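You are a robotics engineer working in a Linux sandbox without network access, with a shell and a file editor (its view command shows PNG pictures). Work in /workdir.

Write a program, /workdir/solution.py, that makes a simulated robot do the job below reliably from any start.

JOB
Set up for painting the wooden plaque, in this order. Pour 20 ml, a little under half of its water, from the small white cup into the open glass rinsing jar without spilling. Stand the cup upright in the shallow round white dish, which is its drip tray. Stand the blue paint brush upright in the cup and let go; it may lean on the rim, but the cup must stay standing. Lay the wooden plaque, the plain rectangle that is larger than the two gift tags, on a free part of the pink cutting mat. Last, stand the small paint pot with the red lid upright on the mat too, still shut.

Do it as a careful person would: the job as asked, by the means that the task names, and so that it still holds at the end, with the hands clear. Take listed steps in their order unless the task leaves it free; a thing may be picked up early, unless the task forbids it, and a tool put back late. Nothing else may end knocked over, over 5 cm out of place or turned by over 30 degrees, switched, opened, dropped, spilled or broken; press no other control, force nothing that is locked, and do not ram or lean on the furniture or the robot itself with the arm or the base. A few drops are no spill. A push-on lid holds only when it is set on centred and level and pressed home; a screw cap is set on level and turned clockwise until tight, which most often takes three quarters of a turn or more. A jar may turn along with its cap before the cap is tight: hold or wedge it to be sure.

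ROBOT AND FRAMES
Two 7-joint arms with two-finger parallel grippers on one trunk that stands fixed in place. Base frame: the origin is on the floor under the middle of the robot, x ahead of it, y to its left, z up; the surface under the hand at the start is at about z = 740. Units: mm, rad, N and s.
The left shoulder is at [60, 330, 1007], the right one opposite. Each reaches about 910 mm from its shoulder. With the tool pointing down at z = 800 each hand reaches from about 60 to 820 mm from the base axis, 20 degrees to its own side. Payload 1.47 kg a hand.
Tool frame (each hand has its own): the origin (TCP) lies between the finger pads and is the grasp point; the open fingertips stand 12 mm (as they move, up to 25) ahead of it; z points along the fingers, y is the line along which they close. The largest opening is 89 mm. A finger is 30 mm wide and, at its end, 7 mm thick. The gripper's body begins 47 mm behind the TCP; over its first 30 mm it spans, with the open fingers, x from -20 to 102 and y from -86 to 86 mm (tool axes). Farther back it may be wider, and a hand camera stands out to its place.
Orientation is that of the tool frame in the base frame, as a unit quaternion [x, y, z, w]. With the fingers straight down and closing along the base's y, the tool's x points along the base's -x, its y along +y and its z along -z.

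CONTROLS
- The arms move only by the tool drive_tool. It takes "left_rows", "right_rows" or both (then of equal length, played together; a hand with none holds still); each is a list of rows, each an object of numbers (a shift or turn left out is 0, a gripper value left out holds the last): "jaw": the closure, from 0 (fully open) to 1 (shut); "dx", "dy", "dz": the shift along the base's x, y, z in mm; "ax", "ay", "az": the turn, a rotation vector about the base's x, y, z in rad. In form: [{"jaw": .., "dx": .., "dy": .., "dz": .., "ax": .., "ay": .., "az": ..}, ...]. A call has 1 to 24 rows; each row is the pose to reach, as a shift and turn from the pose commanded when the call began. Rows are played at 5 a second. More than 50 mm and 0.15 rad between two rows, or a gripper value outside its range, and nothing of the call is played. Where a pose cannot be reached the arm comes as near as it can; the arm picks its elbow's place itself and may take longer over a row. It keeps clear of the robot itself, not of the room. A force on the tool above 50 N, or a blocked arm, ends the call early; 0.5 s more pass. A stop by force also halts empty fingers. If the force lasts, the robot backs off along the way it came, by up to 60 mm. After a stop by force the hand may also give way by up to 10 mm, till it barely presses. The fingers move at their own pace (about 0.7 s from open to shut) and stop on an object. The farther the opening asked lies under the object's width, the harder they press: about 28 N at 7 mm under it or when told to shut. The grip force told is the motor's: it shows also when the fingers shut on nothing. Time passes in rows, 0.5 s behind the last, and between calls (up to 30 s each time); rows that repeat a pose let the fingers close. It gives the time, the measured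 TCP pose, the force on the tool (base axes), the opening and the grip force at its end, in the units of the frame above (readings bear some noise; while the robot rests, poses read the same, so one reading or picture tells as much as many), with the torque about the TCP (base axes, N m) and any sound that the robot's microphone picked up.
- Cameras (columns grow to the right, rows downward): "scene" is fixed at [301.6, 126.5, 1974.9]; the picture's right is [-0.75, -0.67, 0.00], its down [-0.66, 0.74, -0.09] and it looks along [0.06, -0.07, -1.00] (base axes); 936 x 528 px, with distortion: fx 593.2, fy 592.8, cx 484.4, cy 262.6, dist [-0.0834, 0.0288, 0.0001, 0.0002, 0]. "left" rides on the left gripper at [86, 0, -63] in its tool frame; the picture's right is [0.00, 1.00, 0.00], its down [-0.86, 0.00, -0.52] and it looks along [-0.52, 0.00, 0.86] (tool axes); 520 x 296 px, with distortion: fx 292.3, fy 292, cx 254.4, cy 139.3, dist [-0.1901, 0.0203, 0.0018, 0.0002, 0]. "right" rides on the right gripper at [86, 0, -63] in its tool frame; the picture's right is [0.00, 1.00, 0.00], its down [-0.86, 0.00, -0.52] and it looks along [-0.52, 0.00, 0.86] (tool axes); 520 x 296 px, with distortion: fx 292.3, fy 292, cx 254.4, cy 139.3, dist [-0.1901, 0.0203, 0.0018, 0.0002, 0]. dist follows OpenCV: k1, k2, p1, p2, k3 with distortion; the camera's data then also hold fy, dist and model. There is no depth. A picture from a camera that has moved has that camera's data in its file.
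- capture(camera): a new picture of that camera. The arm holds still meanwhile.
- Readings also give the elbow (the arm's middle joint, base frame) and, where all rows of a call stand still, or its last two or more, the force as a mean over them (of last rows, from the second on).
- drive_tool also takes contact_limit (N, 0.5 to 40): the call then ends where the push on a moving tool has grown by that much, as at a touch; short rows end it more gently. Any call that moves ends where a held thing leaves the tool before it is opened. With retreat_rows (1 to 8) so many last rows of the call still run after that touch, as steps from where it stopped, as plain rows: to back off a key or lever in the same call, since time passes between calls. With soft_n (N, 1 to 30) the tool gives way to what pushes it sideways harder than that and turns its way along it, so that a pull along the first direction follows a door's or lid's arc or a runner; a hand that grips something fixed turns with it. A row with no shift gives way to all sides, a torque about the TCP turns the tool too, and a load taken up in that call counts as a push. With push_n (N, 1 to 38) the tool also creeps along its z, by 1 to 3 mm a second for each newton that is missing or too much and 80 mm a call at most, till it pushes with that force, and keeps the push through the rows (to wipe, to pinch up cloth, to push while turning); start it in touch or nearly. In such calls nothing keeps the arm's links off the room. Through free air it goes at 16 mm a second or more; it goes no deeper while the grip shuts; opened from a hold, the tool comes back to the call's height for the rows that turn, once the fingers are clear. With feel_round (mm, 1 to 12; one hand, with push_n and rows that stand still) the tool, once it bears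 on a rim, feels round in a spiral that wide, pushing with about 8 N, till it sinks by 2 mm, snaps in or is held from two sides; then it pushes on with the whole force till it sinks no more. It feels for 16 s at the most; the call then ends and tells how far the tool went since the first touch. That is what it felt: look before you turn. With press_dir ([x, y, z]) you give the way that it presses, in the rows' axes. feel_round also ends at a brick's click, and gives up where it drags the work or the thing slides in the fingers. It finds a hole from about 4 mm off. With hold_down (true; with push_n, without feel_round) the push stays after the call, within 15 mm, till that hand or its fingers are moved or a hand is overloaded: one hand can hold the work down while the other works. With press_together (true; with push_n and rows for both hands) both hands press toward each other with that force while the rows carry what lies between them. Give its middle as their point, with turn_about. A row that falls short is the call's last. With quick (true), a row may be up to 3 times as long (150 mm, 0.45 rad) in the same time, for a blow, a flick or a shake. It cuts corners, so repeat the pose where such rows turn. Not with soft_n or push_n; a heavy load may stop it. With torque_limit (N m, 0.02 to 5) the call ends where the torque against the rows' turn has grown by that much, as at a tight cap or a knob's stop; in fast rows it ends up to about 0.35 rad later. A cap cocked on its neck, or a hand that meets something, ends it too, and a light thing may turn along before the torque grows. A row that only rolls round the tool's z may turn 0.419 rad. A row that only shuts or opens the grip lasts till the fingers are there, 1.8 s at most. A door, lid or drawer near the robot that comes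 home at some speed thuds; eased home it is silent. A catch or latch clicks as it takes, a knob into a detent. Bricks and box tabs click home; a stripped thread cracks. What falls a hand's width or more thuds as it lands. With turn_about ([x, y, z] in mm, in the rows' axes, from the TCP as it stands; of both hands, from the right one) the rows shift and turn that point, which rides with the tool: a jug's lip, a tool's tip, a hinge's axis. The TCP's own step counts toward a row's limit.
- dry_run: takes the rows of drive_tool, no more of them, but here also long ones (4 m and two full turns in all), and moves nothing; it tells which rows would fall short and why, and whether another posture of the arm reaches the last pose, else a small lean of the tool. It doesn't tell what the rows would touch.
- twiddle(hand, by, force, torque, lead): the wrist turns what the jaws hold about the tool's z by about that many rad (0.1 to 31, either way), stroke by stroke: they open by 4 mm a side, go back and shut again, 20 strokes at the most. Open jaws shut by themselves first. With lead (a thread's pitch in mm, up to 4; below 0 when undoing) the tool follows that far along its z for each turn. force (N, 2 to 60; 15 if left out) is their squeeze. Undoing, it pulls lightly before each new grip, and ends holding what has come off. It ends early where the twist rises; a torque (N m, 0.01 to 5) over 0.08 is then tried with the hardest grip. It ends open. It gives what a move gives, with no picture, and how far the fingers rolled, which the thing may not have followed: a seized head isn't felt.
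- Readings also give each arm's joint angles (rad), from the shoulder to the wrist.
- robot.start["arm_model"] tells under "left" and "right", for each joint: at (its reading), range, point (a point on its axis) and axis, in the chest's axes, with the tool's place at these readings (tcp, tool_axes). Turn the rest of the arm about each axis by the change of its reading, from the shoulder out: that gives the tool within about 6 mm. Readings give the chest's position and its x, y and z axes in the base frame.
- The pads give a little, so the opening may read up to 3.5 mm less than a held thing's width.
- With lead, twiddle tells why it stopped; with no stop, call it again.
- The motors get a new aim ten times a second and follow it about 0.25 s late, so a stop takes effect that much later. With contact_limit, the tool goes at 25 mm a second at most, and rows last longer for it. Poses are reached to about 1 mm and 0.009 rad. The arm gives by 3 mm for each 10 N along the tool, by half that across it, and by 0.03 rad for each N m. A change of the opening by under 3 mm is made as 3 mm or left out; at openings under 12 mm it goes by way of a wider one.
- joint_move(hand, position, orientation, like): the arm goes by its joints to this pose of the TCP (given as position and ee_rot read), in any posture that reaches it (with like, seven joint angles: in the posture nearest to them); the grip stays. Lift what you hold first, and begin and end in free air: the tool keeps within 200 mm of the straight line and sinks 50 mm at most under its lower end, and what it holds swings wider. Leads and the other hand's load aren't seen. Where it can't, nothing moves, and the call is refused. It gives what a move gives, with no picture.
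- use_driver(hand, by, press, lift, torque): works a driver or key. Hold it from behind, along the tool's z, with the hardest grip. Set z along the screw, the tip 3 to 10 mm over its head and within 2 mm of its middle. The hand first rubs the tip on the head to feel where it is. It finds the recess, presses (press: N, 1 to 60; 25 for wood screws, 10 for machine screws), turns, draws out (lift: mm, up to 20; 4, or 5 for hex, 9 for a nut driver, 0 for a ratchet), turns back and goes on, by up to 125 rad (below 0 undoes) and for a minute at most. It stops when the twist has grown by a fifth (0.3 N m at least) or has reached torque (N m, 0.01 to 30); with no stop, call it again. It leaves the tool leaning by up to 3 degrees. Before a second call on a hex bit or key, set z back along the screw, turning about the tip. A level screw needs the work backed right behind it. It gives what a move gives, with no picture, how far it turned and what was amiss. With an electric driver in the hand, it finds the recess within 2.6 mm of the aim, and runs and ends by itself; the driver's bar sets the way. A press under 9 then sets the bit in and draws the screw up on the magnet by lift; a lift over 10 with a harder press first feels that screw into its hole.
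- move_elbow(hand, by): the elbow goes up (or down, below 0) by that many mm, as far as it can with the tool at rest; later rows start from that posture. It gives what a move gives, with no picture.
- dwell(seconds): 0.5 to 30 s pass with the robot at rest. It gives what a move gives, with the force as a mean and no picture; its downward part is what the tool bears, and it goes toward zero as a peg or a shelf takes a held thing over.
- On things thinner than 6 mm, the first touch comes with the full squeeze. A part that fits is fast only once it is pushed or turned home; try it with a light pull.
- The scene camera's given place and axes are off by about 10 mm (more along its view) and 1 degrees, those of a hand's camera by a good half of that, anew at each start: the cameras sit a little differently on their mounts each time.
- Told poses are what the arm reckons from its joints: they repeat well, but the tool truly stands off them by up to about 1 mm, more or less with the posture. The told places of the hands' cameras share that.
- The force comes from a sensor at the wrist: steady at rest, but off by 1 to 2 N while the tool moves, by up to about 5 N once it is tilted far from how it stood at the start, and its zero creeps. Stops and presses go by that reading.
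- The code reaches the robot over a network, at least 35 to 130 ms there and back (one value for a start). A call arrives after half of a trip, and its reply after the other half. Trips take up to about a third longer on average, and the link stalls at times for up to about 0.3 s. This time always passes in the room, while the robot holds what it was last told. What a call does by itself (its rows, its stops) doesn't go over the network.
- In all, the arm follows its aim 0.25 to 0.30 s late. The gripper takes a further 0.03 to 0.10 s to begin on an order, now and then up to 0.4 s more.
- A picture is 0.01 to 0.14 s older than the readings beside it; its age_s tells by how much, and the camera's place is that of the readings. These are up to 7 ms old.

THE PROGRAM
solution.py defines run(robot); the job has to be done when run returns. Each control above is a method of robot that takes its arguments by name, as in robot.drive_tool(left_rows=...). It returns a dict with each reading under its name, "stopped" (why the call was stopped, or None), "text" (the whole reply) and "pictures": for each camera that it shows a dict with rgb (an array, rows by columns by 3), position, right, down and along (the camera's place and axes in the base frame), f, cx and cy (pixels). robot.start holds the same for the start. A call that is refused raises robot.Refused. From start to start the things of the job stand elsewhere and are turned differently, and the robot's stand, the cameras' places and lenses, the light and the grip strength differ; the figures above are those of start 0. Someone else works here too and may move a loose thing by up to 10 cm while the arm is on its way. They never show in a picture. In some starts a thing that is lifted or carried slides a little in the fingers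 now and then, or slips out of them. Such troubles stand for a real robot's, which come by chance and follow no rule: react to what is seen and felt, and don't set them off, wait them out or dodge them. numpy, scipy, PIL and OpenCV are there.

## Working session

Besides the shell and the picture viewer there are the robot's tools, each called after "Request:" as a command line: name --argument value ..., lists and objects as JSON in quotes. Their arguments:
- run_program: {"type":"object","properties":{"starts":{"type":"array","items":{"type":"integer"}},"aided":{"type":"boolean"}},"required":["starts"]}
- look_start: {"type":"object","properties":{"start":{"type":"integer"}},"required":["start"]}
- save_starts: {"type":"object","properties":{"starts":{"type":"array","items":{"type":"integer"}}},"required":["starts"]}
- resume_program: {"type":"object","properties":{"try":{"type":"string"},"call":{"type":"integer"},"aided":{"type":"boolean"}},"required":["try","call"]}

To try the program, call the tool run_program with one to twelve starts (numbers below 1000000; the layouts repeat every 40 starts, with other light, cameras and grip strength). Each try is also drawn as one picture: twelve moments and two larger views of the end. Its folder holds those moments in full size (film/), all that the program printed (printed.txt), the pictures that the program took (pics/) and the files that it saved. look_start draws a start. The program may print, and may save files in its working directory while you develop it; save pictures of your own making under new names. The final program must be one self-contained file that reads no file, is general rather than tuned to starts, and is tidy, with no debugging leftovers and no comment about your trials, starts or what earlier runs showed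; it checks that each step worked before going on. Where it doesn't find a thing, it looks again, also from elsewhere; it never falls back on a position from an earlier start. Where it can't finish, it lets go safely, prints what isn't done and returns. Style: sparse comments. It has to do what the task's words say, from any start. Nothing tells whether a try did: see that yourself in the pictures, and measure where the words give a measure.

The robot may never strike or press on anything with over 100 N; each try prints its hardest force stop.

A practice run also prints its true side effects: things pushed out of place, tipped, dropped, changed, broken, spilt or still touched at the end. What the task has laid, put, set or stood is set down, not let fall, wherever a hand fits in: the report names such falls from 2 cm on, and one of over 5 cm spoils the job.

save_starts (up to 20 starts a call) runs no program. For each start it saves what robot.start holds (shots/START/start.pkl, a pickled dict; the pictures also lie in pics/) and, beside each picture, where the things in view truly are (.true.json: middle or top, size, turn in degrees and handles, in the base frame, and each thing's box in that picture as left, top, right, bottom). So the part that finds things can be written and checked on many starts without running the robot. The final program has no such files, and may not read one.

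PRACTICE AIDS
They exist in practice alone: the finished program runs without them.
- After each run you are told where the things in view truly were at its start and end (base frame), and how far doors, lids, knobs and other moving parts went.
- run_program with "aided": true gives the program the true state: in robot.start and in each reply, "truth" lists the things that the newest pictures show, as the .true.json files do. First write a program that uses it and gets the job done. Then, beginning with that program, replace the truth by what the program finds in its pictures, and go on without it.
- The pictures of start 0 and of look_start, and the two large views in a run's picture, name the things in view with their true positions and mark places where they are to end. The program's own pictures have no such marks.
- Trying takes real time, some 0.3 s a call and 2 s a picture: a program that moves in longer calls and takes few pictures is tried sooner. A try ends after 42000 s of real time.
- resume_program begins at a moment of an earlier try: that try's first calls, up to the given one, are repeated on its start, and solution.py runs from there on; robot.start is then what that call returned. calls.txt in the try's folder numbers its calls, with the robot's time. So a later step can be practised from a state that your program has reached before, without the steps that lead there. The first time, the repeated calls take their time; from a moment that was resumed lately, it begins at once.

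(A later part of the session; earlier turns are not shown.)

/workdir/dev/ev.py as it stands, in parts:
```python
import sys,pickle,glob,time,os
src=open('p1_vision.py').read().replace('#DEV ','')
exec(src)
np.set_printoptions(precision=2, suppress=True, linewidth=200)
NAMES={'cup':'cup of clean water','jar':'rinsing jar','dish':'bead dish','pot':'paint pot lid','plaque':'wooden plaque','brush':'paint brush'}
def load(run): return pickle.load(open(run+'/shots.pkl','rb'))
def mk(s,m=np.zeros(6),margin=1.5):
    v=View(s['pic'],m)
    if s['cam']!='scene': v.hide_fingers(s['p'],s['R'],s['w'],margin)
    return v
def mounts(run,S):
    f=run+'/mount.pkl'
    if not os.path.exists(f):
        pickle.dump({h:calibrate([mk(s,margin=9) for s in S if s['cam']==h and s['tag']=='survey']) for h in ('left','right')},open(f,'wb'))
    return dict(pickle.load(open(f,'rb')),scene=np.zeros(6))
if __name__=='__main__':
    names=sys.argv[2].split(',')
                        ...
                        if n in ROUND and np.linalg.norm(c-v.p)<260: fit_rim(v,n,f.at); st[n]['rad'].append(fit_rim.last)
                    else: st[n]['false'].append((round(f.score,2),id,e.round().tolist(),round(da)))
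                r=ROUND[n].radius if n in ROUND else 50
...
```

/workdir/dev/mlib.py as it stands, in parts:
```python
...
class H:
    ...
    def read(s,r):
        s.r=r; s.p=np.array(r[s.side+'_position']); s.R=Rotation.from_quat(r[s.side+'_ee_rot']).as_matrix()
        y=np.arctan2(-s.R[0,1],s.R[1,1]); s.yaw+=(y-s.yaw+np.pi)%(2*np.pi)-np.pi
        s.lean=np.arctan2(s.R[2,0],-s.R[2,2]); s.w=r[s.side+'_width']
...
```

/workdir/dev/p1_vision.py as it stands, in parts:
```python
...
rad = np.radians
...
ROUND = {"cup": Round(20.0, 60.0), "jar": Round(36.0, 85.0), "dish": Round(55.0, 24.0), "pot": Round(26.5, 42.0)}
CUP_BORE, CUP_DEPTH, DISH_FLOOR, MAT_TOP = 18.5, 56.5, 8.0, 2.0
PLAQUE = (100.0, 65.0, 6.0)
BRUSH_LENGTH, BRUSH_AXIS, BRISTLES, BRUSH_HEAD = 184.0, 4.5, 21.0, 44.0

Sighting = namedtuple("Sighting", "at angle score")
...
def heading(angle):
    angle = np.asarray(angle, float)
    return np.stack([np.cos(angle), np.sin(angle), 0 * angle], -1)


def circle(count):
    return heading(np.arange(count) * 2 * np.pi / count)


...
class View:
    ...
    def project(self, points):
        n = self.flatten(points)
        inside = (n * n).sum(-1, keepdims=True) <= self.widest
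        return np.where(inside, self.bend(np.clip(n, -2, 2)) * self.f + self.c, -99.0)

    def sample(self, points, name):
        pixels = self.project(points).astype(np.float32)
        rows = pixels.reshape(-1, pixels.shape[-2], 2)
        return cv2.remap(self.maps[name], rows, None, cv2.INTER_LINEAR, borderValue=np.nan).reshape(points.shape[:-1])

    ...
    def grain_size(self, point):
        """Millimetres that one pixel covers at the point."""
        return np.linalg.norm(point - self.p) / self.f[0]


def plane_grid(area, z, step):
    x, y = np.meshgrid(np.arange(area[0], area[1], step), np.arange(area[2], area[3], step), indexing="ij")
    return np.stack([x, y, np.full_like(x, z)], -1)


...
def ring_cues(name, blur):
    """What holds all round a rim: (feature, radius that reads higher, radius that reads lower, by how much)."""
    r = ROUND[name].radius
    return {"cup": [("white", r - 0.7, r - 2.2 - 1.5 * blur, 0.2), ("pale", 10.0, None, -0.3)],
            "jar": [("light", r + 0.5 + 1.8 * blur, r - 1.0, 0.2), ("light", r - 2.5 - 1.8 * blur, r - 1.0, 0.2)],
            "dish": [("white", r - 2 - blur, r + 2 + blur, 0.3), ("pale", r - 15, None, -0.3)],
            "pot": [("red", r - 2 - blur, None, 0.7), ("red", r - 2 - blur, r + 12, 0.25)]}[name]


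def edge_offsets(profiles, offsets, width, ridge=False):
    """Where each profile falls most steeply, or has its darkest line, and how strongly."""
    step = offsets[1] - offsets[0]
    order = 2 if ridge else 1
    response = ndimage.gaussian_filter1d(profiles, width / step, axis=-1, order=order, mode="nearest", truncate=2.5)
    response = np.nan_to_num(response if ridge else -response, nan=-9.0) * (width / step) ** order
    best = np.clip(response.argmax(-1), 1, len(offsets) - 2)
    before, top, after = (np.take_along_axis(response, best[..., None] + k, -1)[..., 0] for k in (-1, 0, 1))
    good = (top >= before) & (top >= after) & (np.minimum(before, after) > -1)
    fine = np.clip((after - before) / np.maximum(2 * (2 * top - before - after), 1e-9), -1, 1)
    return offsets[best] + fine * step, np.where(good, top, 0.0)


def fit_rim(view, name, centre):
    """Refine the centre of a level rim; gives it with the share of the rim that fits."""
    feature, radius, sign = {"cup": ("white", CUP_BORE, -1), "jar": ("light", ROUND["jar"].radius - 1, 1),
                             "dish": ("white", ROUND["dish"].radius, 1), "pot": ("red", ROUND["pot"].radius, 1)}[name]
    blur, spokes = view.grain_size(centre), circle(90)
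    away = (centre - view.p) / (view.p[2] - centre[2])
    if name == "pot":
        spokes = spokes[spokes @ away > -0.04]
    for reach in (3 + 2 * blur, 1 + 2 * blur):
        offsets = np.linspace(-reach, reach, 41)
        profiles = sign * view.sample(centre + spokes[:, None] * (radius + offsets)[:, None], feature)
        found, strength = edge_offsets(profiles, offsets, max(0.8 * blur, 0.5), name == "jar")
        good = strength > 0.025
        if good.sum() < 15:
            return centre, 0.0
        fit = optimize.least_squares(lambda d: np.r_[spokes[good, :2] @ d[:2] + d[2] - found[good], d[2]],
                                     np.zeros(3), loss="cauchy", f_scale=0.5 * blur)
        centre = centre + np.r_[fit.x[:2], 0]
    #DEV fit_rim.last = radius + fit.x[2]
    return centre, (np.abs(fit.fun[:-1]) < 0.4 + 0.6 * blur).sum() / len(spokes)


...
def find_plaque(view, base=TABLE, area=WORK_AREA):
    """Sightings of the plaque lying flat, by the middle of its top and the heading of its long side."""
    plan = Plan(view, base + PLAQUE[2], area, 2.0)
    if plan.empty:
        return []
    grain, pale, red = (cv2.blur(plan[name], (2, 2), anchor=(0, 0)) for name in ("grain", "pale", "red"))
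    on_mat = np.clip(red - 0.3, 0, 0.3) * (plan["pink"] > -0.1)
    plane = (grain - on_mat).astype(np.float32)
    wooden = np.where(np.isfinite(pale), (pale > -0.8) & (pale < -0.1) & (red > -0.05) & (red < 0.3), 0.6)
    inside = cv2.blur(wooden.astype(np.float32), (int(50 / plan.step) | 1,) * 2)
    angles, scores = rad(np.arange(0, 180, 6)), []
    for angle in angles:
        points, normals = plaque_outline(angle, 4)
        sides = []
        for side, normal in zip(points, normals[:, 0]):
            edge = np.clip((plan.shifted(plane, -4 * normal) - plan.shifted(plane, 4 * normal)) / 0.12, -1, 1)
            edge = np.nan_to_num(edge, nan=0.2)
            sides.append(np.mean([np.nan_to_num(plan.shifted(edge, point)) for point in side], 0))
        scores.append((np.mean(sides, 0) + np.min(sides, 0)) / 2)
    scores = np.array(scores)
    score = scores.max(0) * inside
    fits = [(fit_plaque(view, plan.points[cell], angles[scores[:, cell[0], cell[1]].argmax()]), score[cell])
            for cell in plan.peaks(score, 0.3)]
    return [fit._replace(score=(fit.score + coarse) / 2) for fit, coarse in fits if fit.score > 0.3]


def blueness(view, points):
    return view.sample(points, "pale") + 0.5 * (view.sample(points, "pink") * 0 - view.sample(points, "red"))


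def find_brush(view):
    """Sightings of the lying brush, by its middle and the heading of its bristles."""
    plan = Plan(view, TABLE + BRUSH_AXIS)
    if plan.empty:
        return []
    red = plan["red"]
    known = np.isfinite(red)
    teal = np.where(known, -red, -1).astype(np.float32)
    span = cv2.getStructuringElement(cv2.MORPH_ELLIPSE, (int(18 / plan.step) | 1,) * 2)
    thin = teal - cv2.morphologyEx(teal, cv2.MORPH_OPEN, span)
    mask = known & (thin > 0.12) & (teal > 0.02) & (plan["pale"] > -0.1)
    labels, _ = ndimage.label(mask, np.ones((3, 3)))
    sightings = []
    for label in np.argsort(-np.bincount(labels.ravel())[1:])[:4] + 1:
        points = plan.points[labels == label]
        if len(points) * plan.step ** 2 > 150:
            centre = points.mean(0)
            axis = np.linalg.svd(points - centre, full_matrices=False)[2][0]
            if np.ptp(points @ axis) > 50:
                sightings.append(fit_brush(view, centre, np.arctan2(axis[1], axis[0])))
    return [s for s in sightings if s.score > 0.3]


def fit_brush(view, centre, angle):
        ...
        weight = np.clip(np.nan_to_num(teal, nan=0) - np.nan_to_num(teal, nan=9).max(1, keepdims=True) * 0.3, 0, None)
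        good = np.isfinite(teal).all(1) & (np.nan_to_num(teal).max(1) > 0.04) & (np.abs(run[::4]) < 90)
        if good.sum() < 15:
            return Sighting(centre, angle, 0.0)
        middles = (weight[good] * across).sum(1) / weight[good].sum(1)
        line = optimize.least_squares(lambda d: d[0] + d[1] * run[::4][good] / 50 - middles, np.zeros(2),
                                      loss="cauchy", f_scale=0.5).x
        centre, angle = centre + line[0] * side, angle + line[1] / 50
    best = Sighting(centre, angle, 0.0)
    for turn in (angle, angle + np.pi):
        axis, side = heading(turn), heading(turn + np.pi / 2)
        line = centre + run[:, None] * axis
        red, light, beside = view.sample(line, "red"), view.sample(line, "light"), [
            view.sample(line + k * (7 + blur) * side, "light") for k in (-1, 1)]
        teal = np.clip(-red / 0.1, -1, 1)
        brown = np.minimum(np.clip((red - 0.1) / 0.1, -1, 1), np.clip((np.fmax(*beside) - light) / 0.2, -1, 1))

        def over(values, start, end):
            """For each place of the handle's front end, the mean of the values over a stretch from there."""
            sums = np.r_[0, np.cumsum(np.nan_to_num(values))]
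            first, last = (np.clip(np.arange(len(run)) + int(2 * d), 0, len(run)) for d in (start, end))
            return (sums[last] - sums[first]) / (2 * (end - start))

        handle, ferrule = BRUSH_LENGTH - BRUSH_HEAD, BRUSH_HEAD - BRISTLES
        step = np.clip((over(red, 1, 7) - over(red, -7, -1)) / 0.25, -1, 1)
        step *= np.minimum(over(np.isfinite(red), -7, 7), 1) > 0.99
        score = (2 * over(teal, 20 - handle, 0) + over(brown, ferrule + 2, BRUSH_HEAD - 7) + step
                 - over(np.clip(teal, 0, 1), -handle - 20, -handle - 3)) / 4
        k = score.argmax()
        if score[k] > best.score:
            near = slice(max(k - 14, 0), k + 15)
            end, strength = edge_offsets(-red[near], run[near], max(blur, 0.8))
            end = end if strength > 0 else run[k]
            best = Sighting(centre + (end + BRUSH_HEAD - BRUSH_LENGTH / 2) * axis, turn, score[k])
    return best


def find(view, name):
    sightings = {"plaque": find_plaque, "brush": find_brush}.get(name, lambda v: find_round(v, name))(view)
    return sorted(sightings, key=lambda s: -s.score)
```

View /tmp/a.png

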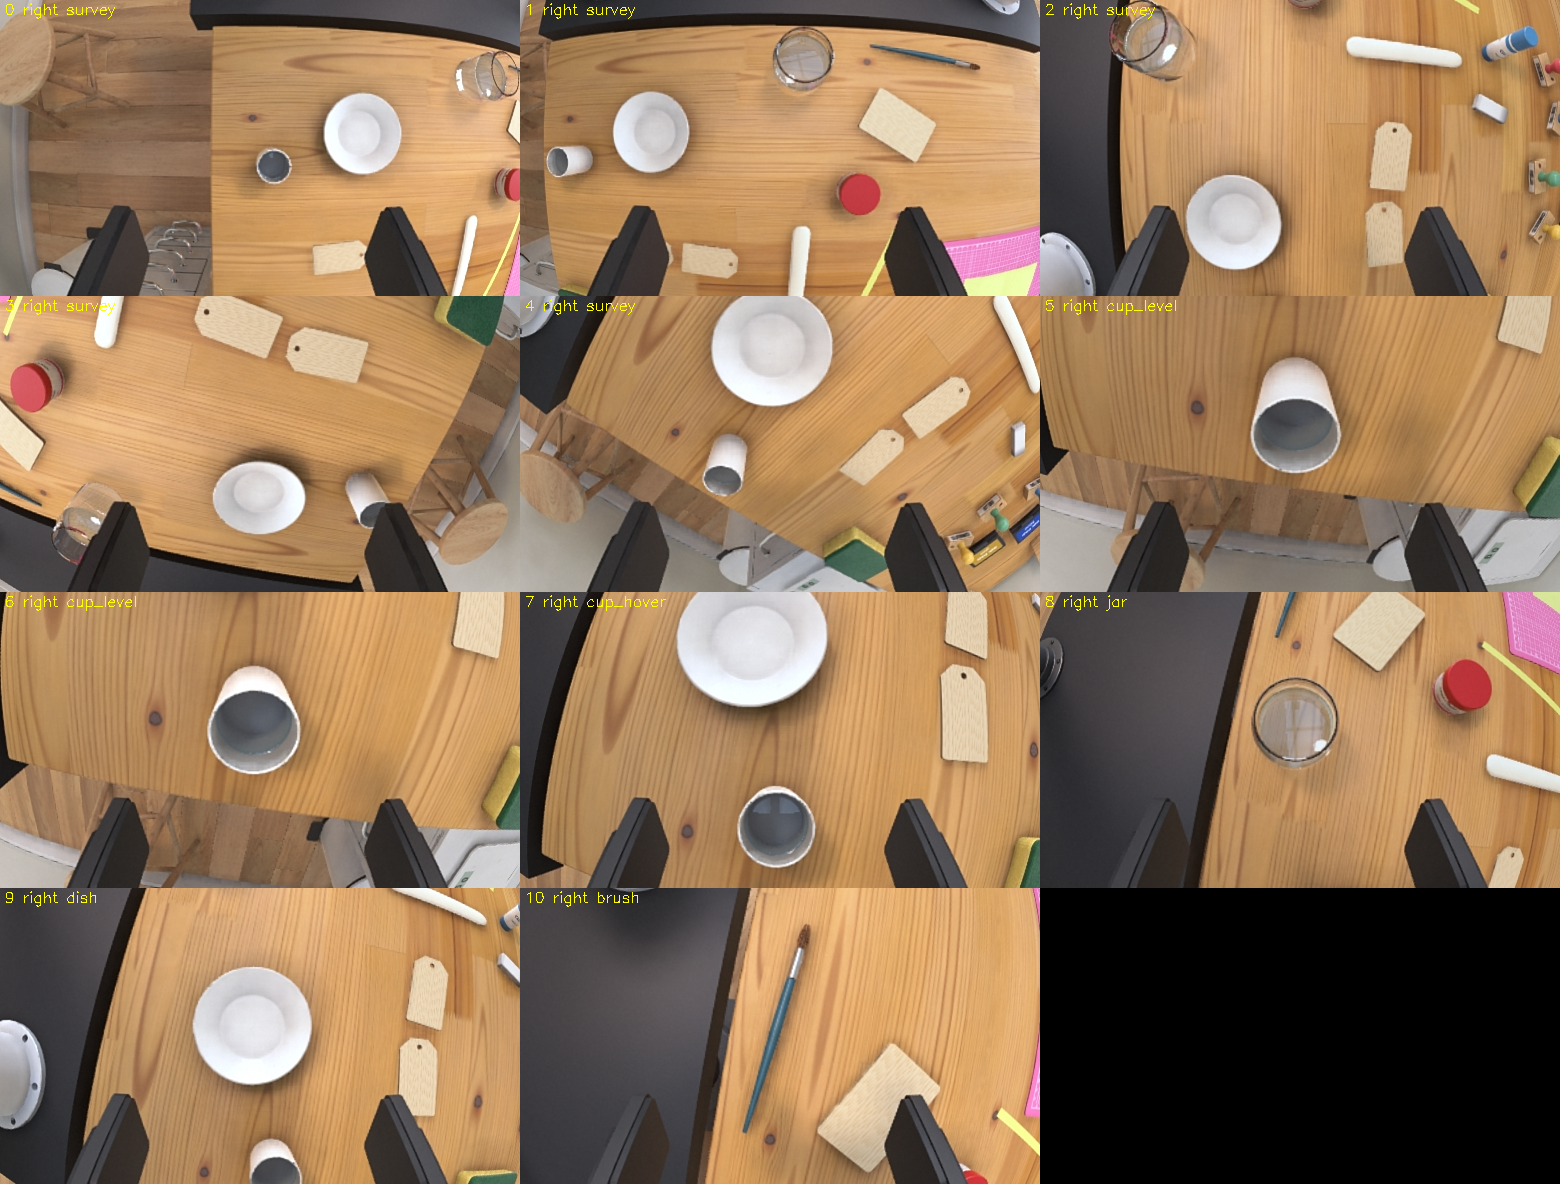

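```bash
cd /workdir/dev; cat > prof.py <<'E'
from ev import *
for run in sorted(glob.glob('../runs/008*')):
    S=load(run); M=mounts(run,S)
    for i,s in enumerate(S):
        if s['tag']=='jar':
            t=[t for t in s['truth'] if t['name']=='rinsing jar'][0]; c=np.array(t['centre']); c[2]=825
            v=mk(s,M[s['cam']]); r=np.arange(28,40,.5)
            P=v.sample(c+circle(60)[:,None]*r[:,None],'light'); m=np.nanmedian(P,0)
            print(run[-7:],(m-m[-1]).round(2), r[np.nanargmin(np.nan_to_num(P,nan=9),1)].mean())
print(t)
E
python prof.py
```

```text
start10 [ 0.12  0.1   0.05 -0.12 -0.27 -0.2  -0.19 -0.26 -0.13  0.03  0.08  0.08  0.08  0.06  0.04  0.04  0.03  0.03  0.03  0.03  0.02  0.02 -0.    0.  ] 32.275
start11 [ 0.07  0.03 -0.02 -0.13 -0.32 -0.48 -0.45 -0.24 -0.04  0.    0.02  0.02  0.01 -0.01 -0.02 -0.02 -0.01 -0.01 -0.01 -0.02 -0.    0.01  0.    0.  ] 30.791666666666668
start15 [ 0.07  0.08  0.07 -0.04 -0.32 -0.25 -0.19 -0.26 -0.27 -0.29 -0.05  0.06  0.08  0.09  0.09  0.07  0.05  0.03  0.04  0.04  0.06  0.05  0.05  0.  ] 32.09166666666667
_start2 [-0.08 -0.1  -0.15 -0.29 -0.56 -0.59 -0.35 -0.22 -0.08 -0.01 -0.   -0.   -0.   -0.   -0.   -0.01 -0.   -0.   -0.   -0.   -0.01 -0.   -0.01  0.  ] 30.508333333333333
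_start4 [-0.06 -0.04 -0.08 -0.26 -0.58 -0.78 -0.7  -0.33 -0.09  0.02  0.03  0.04  0.03  0.02  0.03  0.03  0.01  0.01  0.01  0.02  0.03  0.03  0.02  0.  ] 30.558333333333334
_start6 [ 0.02  0.   -0.07 -0.2  -0.42 -0.56 -0.52 -0.26 -0.08  0.    0.01 -0.01 -0.02 -0.03 -0.01  0.    0.01  0.01  0.   -0.02 -0.    0.01  0.    0.  ] 31.558333333333334
{'name': 'rinsing jar', 'centre': [324.0, -130.0, 782.0], 'size': [72.0, 72.0, 85.0], 'yaw': -173.0, 'tilt': 0, 'foot_top_z': [740.0, 825.0]}
```

```bash
cd /workdir/dev; cat > crop.py <<'E'
from ev import *
out=[]
for run in sorted(glob.glob('../runs/008*')):
    S=load(run); M=mounts(run,S); T={}
    row=[]
    for i,s in enumerate(S):
        for t in s['truth'] or []:
            if t['name']=='rinsing jar' and s['cam']!='scene':
                c=np.array(t['centre']); c[2]=825
                v=mk(s,M[s['cam']])
                if np.isfinite(v.sample(c+circle(12)*36,'light')).all():
                    P=plane_grid((c[0]-55,c[0]+55,c[1]-55,c[1]+55),825,.5)
                    u=v.project(P).astype(np.float32)
                    row.append(cv2.remap(s['pic']['rgb'][...,::-1].copy(),u,None,cv2.INTER_CUBIC))
    row=row[:7]; row+= [row[0]*0]*(7-len(row)); out.append(np.hstack(row))
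cv2.imwrite('/tmp/a.png',np.vstack(out))
E
python crop.py
```

```text
(no output)
```

View /tmp/a.png

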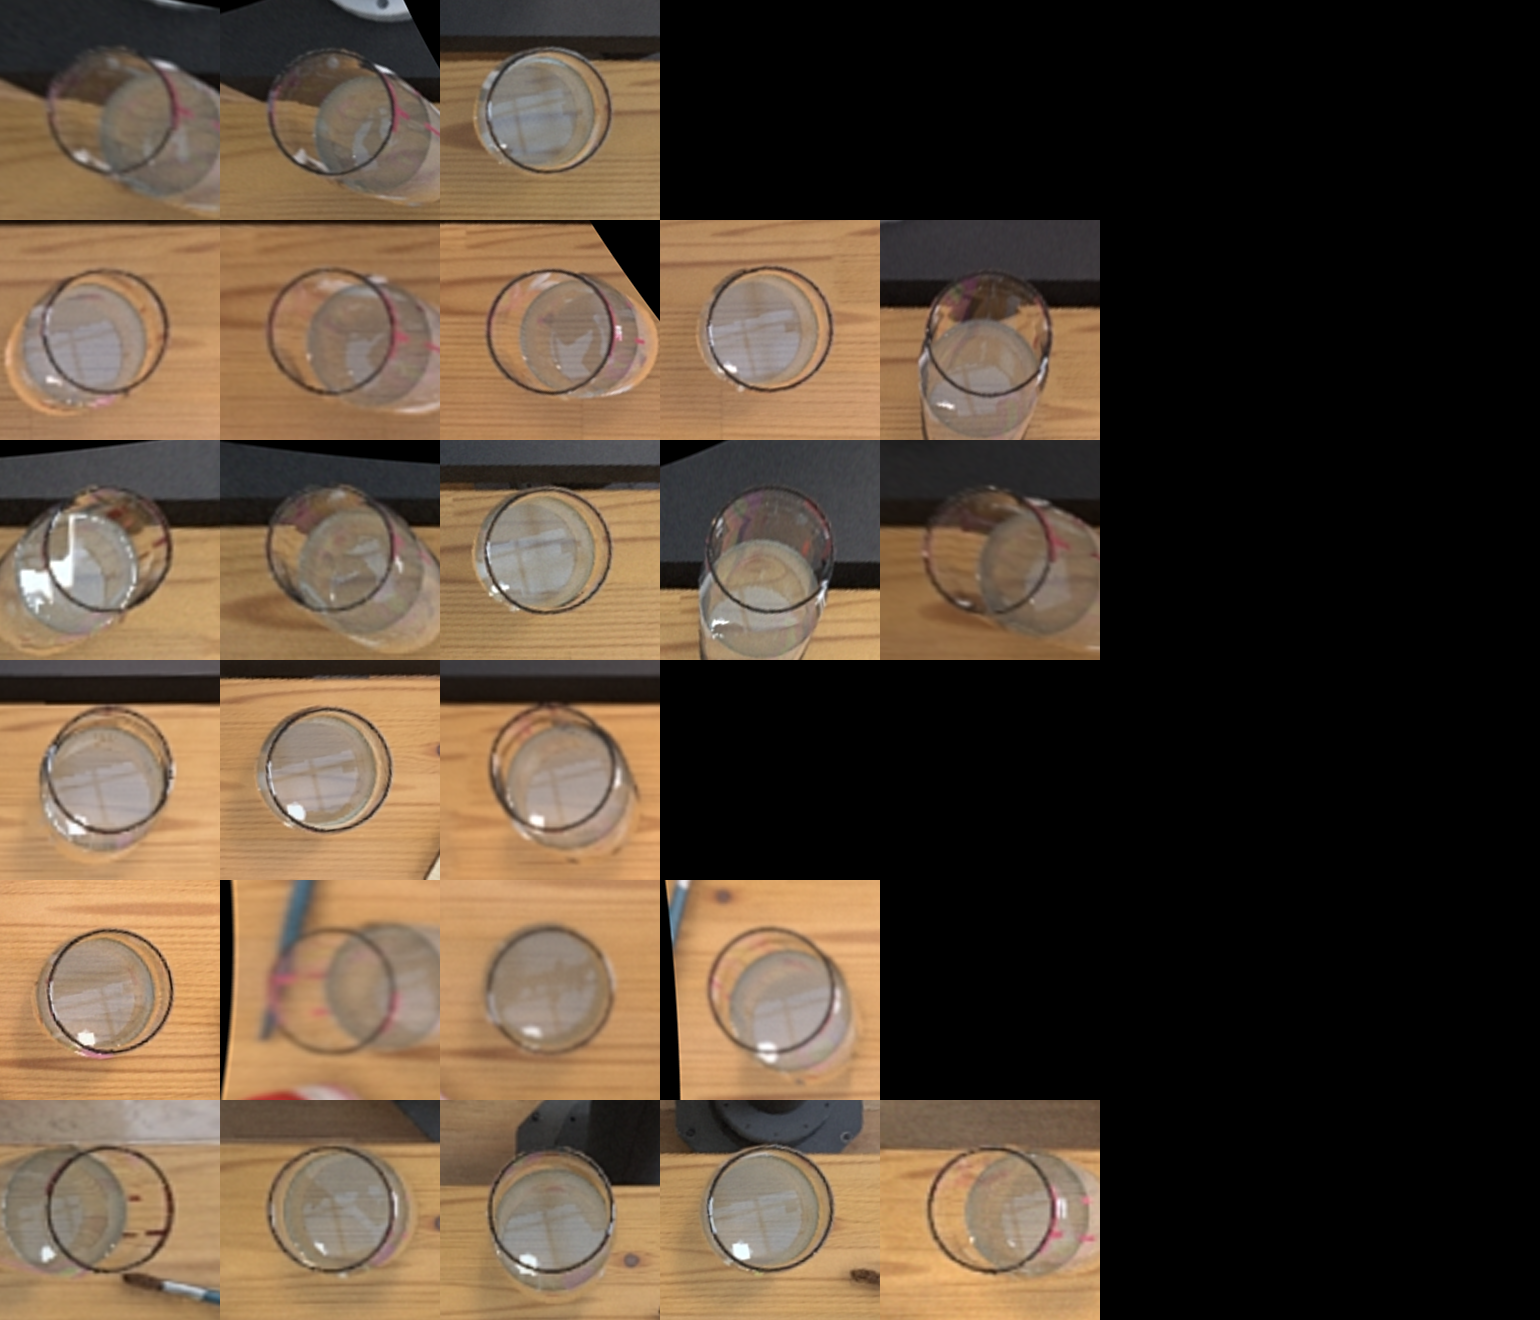

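```bash
cd /workdir/dev; python - <<'E'
s=open('p1_vision.py').read()
s=s.replace('CUP_BORE, CUP_DEPTH, DISH_FLOOR, MAT_TOP = 18.5, 56.5, 8.0, 2.0','CUP_BORE, CUP_DEPTH, JAR_MOUTH, DISH_FLOOR, MAT_TOP = 18.5, 56.5, 30.6, 8.0, 2.0')
s=s.replace('''"jar": [("light", r + 0.5 + 1.8 * blur, r - 1.0, 0.2), ("light", r - 2.5 - 1.8 * blur, r - 1.0, 0.2)],''','''"jar": [("light", JAR_MOUTH + side * (1.5 + 1.8 * blur), JAR_MOUTH, 0.2) for side in (-1, 1)],''')
s=s.replace('''("light", ROUND["jar"].radius - 1, 1)''','''("light", JAR_MOUTH, 1)''')
i=s.index('def blueness'); j=s.index('def find_brush'); s=s[:i]+s[j:]
open('p1_vision.py','w').write(s)
E
time python ev.py '../runs/008*' jar,dish,pot,plaque,brush
```

```text
Traceback (most recent call last):
  File "/workdir/dev/ev.py", line 42, in <module>
    d=st[n]; E=np.array(d['err']); near=E[:,3]<280
                                        ~^^^^^
IndexError: too many indices for array: array is 1-dimensional, but 2 were indexed

real	1m31.034s
user	1m48.115s
sys	0m11.302s
```

```bash
cd /workdir/dev; python - <<'E'
s=open('p1_vision.py').read()
old=s[s.index('    order = 2 if ridge else 1'):s.index('    best = np.clip(response.argmax')]
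new='''    slope = ndimage.gaussian_filter1d(profiles, width / step, axis=-1, order=1, mode="nearest", truncate=2.5)
    slope *= width / step
    response = np.nan_to_num(np.gradient(slope, axis=-1) * width / step if ridge else -slope, nan=-9.0)
'''
s=s.replace(old,new)
open('p1_vision.py','w').write(s)
s=open('ev.py').read()
s=s.replace("E=np.array(d['err']);","E=np.array(d['err'] or [[0,0,0,0]]); d['true']=d['true'] or [(0,0)];")
open('ev.py','w').write(s)
E
(python ev.py '../runs/008*' jar,dish,pot > /tmp/e1.txt &  python ev.py '../runs/008*' plaque,brush > /tmp/e2.txt; wait); cat /tmp/e1.txt /tmp/e2.txt
```

```text
== jar n 36 t 0.14 rms [0.82 0.78 0.  ] max [2.64 2.69 0.  ] near max [1.92 1.23 0.  ] rad 30.65 0.14
 score pct [0.51 0.71 0.78] low [((0.4), (s6, 7, cup_hover)), ((0.42), (s4, 10, brush)), ((0.51), (s6, 3, survey))]
 false 0 []
 miss 0 []
== dish n 121 t 0.16 rms [0.7  0.83 0.  ] max [1.61 2.64 0.  ] near max [1.22 0.8  0.  ] rad 54.28 0.04
 score pct [0.69 0.92 1.  ] low [((0.46), (s10, 13, survey)), ((0.48), (s6, 1, survey)), ((0.48), (s6, 1, survey))]
 false 12 [((0.44), (s6, 16, survey), [153.0, 526.0], 0), ((0.44), (s6, 13, survey), [-270.0, 521.0], 0), ((0.42), (s6, 12, survey), [-272.0, 715.0], 0), ((0.42), (s11, 16, survey), [270.0, 867.0], 0), ((0.42), (s11, 14, survey), [126.0, 335.0], 0)]
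 miss 0 []
== pot n 132 t 0.14 rms [1.04 1.29 0.  ] max [3.25 5.12 0.  ] near max [3.25 1.94 0.  ] rad 25.59 0.31
 score pct [0.5 1.  1. ] low [((0.37), (s11, 4, survey)), ((0.37), (s11, 4, survey)), ((0.46), (s6, 16, survey))]
 false 0 []
 miss 1 [(s4, 0, survey)]
== plaque n 1 t 0.35 rms [0. 0. 0.] max [0 0 0] near max [0 0 0] rad  
 score pct [1. 1. 1.] low [((1.0), (s10, 11, scene)), ((1.0), (s10, 11, scene)), ((1.0), (s10, 11, scene))]
 false 12 [((0.59), (s15, 11, scene), [-191.0, -618.0], 80), ((0.49), (s2, 11, scene), [224.0, -357.0], -56), ((0.43), (s11, 11, scene), [259.0, -634.0], 2), ((0.42), (s2, 0, survey), [-116.0, -760.0], -54), ((0.42), (s10, 0, survey), [-21.0, -897.0], -10)]
 miss 31 [(s10, 1, survey), (s10, 12, survey), (s10, 13, survey), (s10, 15, survey), (s10, 17, plaque), (s10, 18, plaque_hover), (s11, 1, survey), (s11, 12, survey)]
== brush n 46 t 0.05 rms [3.46 3.97 0.4 ] max [7.69 7.79 1.04] near max [5.83 5.42 0.65] rad  
 score pct [0.6  0.79 0.93] low [((0.45), (s4, 11, scene)), ((0.58), (s11, 0, survey)), ((0.6), (s11, 11, scene))]
 false 19 [((0.97), (s4, 15, survey), [42.0, -11.0], 180), ((0.92), (s6, 19, pot_hover), [1.0, 8.0], 0), ((0.87), (s6, 0, survey), [2.0, 8.0], 0), ((0.84), (s10, 3, survey), [-9.0, 38.0], 180), ((0.8), (s4, 3, survey), [42.0, -11.0], 179)]
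 miss 1 [(s4, 12, survey)]
```

```bash
cd /workdir/dev; sed -i 's/cv2.blur(plan\[name\], (2, 2), anchor=(0, 0))/cv2.GaussianBlur(plan[name], (3, 3), 0.7)/' p1_vision.py; cat > crop2.py <<'E'
from ev import *
out=[]
for run in sorted(glob.glob('../runs/008*')):
    S=load(run); M=mounts(run,S); T={}
    row=[]
    for i,s in enumerate(S):
        for t in s['truth'] or []:
            if t['name']=='paint brush' and s['cam']!='scene':
                c=np.array(t['centre']); a=rad(t['yaw'])
                v=mk(s,M[s['cam']])
                if np.isfinite(v.sample(c+np.linspace(-90,90,9)[:,None]*heading(a),'light')).all():
                    P=c+np.arange(-120,120,1/3)[None,:,None]*heading(a)+np.arange(-15,15,1/3)[:,None,None]*heading(a+np.pi/2)
                    u=v.project(P).astype(np.float32)
                    im=cv2.remap(s['pic']['rgb'][...,::-1].copy(),u,None,cv2.INTER_CUBIC)
                    for k in (-92,0,48,71,92): cv2.line(im,((k+120)*3,0),((k+120)*3,20),(255,255,255),1)
                    cv2.putText(im,f'{run[-2:]} {i}',(2,85),0,.5,(255,255,255))
                    row.append((np.linalg.norm(c-v.p),im))
    row=[r[1] for r in sorted(row,key=lambda r:r[0])]
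    row=row[:2]+row[-2:]; row+= [row[0]*0]*(4-len(row)); out.append(np.hstack([np.vstack(row[:2]),np.vstack(row[2:])]))
print(t if 0 else [t for t in S[11]['truth'] if 'brush' in t['name']])
cv2.imwrite('/tmp/a.png',np.vstack(out))
E
python crop2.py & python ev.py '../runs/008*' plaque; wait
```

```text
[{'name': 'paint brush', 'centre': [384.0, 29.0, 745.0], 'size': [184.0, 10.0, 10.0], 'yaw': -103.0, 'tilt': 0, 'foot_top_z': [739.0, 750.0]}]
== plaque n 108 t 0.33 rms [0.93 1.29 0.19] max [2.2  4.93 0.55] near max [1.84 4.93 0.36] rad  
 score pct [0.64 1.   1.  ] low [((0.36), (s2, 3, survey)), ((0.39), (s4, 8, jar)), ((0.42), (s6, 14, survey))]
 false 107 [((0.63), (s15, 11, scene), [-191.0, -618.0], 80), ((0.63), (s15, 1, survey), [-172.0, -601.0], 53), ((0.63), (s10, 4, survey), [-59.0, -564.0], 25), ((0.59), (s15, 13, survey), [-177.0, -604.0], 76), ((0.57), (s4, 0, survey), [-139.0, -288.0], 80)]
 miss 0 []
```

View /tmp/a.png

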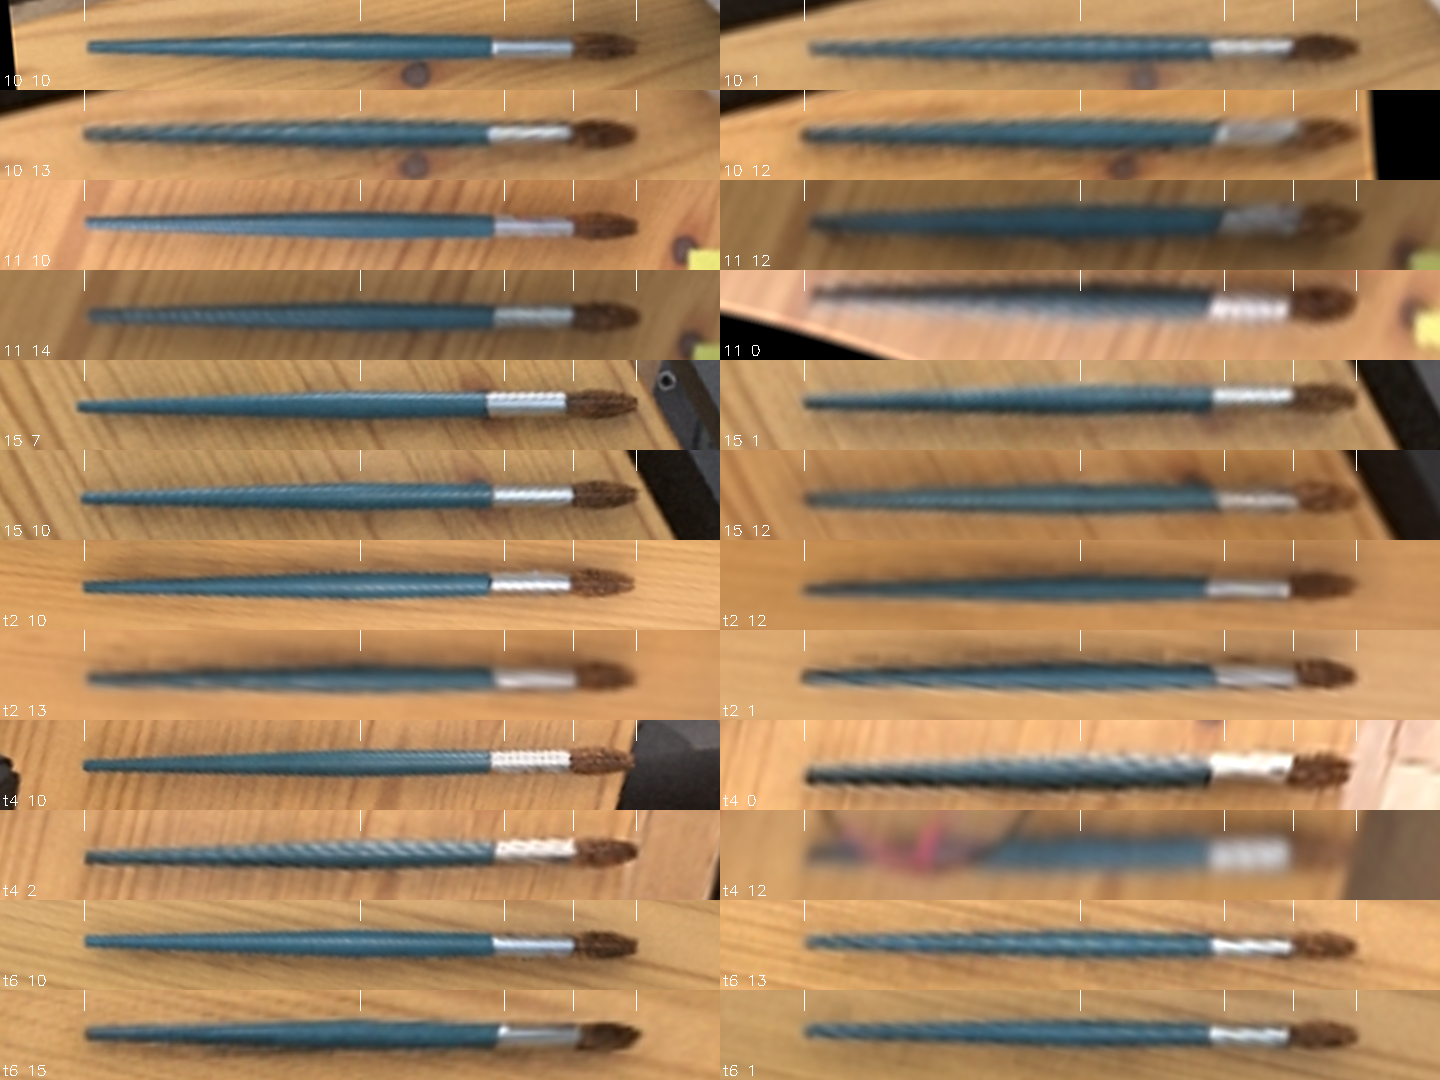

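```bash
cd /workdir/dev; python - <<'E'
s=open('p1_vision.py').read()
s=s.replace('184.0, 4.5, 21.0, 44.0','184.0, 4.5, 21.5, 48.0')
i=s.index("    best = Sighting(centre, angle, 0.0)\n    for turn"); j=s.index('def find(view, name)')
new='''    best = Sighting(centre, angle, 0.0)
    for turn in (angle, angle + np.pi):
        ferrule, score = brush_marks(view, centre, heading(turn), heading(turn + np.pi / 2), run)
        if score > best.score:
            best = Sighting(centre + (ferrule + BRISTLES - BRUSH_LENGTH / 2) * heading(turn), turn, score)
    return best


def brush_marks(view, origin, axis, side, run):
    """Where along a line the ferrule ends and the bristles begin, and how much the line looks like the brush."""
    line, blur = origin + run[:, None] * axis, view.grain_size(origin)
    red, pale, white = (view.sample(line, name) for name in ("red", "pale", "white"))
    teal = np.clip(-(red + 0.05) / 0.1, -1, 1)
    metal = np.clip(np.minimum((pale + 0.35) / 0.15, (red + 0.15) / 0.1), -1, 1)
    brown = np.clip((red - 0.12) / 0.1, -1, 1)

    def over(values, start, end):
        sums = np.r_[0, np.cumsum(np.nan_to_num(values))]
        first, last = (np.clip(np.arange(len(run)) + int(2 * d), 0, len(run)) for d in (start, end))
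        return (sums[last] - sums[first]) / (2 * (end - start))

    joint, tail = BRISTLES - BRUSH_HEAD, BRISTLES - BRUSH_LENGTH
    score = (2 * over(teal, tail + 20, joint) + 2 * over(metal, joint + 1, -1) + over(brown, 1, 15)
             - over(np.clip(teal, 0, 1), tail - 20, tail - 3)) / 5
    k = score.argmax()
    near = slice(max(k - 16, 0), k + 17)
    end, strength = edge_offsets(white[near], run[near], max(blur, 0.8))
    return (end if strength > 0.05 else run[k]), score[k]


'''
s=s[:i]+new+s[j:]
s=s.replace("heading(turn), heading(turn + np.pi / 2), run)","heading(turn), run)").replace("origin, axis, side, run","origin, axis, run")
open('p1_vision.py','w').write(s)
s=open('ev.py').read()
s=s.replace("                    else: st[n]['false']","                    else: crops.setdefault(n,[]).append((f.score,crop(s,v,f.at,id,f.score))); st[n]['false']")
s=s.replace("if __name__=='__main__':","""def crop(s,v,c,id,sc):
    u=v.project(plane_grid((c[0]-70,c[0]+70,c[1]-70,c[1]+70),c[2],1.)).astype(np.float32)
    im=cv2.remap(s['pic']['rgb'][...,::-1].copy(),u,None,cv2.INTER_LINEAR); cv2.putText(im,f'{sc:.2f} {id[0][5:]} {id[1]}',(2,12),0,.45,(0,255,255)); return im
crops={}
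if __name__=='__main__':""")
s+='''
    for n,L in crops.items():
        L=[x[1] for x in sorted(L,key=lambda x:-x[0])[:30]]; L+=[L[0]*0]*(-len(L)%10)
        cv2.imwrite(f'/tmp/false_{n}.png',np.vstack([np.hstack(L[i:i+10]) for i in range(0,len(L),10)]))
'''
open('ev.py','w').write(s)
E
(python ev.py '../runs/008*' cup,brush > /tmp/e1.txt &  python ev.py '../runs/008*' plaque > /tmp/e2.txt; wait); cat /tmp/e1.txt; python -c "
import cv2,numpy as np,os
cv2.imwrite('/tmp/a.png',np.vstack([cv2.imread(f'/tmp/false_{n}.png') for n in ('cup','plaque','brush') if os.path.exists(f'/tmp/false_{n}.png')]))"
```

```text
== cup n 62 t 0.15 rms [0.76 0.74 0.  ] max [1.7  2.85 0.  ] near max [1.25 0.86 0.  ] rad 18.46 0.17
 score pct [0.55 0.91 0.98] low [((0.37), (s6, 8, jar)), ((0.42), (s10, 3, survey)), ((0.49), (s15, 15, survey))]
 false 95 [((0.72), (s15, 11, scene), [390.0, -541.0], 0), ((0.7), (s2, 11, scene), [162.0, -231.0], 0), ((0.7), (s10, 11, scene), [265.0, -564.0], 0), ((0.69), (s10, 11, scene), [125.0, -416.0], 0), ((0.66), (s11, 11, scene), [-249.0, -163.0], 0)]
 miss 1 [(s10, 11, scene)]
== brush n 53 t 0.05 rms [1.2  1.9  0.41] max [2.95 5.66 1.04] near max [2.88 5.66 0.66] rad  
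 score pct [0.66 0.81 0.96] low [((0.57), (s4, 11, scene)), ((0.64), (s4, 7, cup_hover)), ((0.66), (s11, 0, survey))]
 false 12 [((0.82), (s4, 15, survey), [22.0, -6.0], 180), ((0.79), (s10, 3, survey), [-5.0, 21.0], 180), ((0.71), (s2, 3, survey), [-2.0, -14.0], -180), ((0.7), (s10, 11, scene), [334.0, 445.0], -105), ((0.56), (s2, 5, cup_level), [404.0, -575.0], -176)]
 miss 0 []Traceback (most recent call last):
  File "/workdir/dev/ev.py", line 53, in <module>
    cv2.imwrite(f'/tmp/false_{n}.png',np.vstack([np.hstack(L[i:i+10]) for i in range(0,len(L),10)]))
                                                 ~~~~~~~~~^^^^^^^^^^^
    return _nx.concatenate(arrs, 1, dtype=dtype, casting=casting)
           ~~~~~~~~~~~~~~~^^^^^^^^^^^^^^^^^^^^^^^^^^^^^^^^^^^^^^^
ValueError: all the input array dimensions except for the concatenation axis must match exactly, but along dimension 0, the array at index 0 has size 140 and the array at index 8 has size 141
Traceback (most recent call last):
  File "/workdir/dev/ev.py", line 53, in <module>
    cv2.imwrite(f'/tmp/false_{n}.png',np.vstack([np.hstack(L[i:i+10]) for i in range(0,len(L),10)]))
                                                 ~~~~~~~~~^^^^^^^^^^^
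ValueError: all the input array dimensions except for the concatenation axis must match exactly, but along dimension 0, the array at index 0 has size 140 and the array at index 1 has size 141
Traceback (most recent call last):
  File "<string>", line 3, in <module>
    cv2.imwrite('/tmp/a.png',np.vstack([cv2.imread(f'/tmp/false_{n}.png') for n in ('cup','plaque','brush') if os.path.exists(f'/tmp/false_{n}.png')]))
                             ~~~~~~~~~^^^^^^^^^^^^^^^^^^^^^^^^^^^^^^^^^^^^^^^^^^^^^^^^^^^^^^^^^^^^^^^^^^^^^^^^^^^^^^^^^^^^^^^^^^^^^^^^^^^^^^^^^^^^^^^^
ValueError: need at least one array to concatenate
```

View /tmp/a.png

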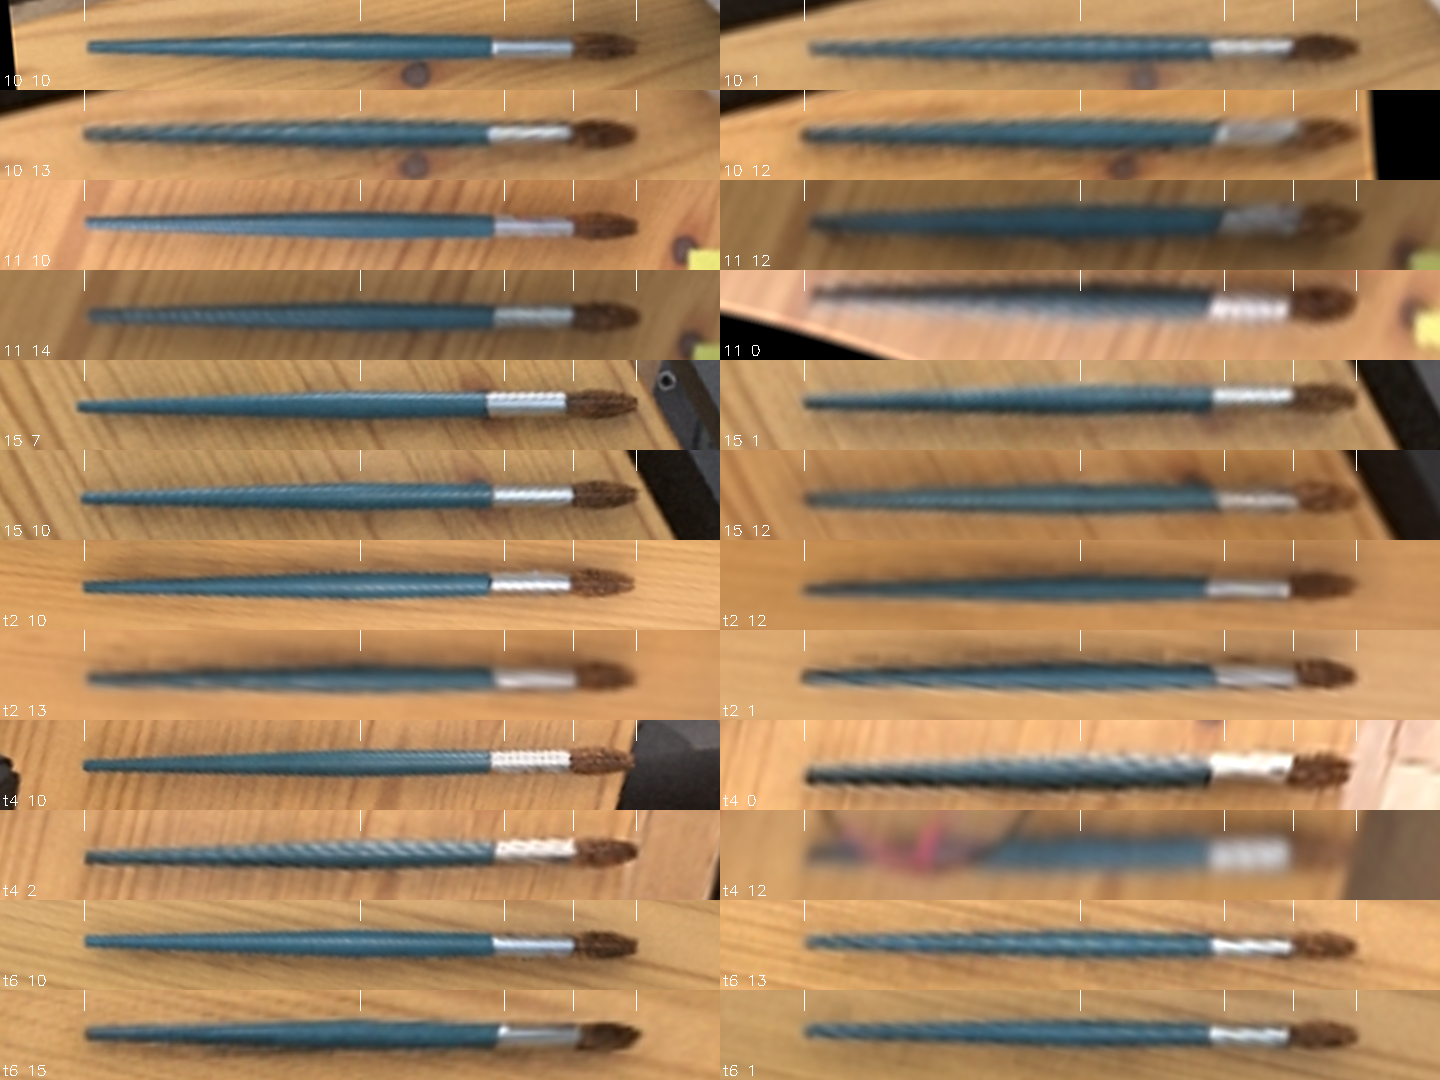

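```bash
cd /workdir/dev; sed -i 's/c\[0\]+70,c\[1\]-70,c\[1\]+70/c[0]+69.5,c[1]-70,c[1]+69.5/' ev.py; (python ev.py '../runs/008*' cup,brush > /tmp/e1.txt &  python ev.py '../runs/008*' plaque > /tmp/e2.txt; wait); python -c "
import cv2,numpy as np,os
cv2.imwrite('/tmp/a.png',np.vstack([cv2.imread(f'/tmp/false_{n}.png') for n in ('cup','plaque','brush') if os.path.exists(f'/tmp/false_{n}.png')]))"
```

```text
(no output)
```

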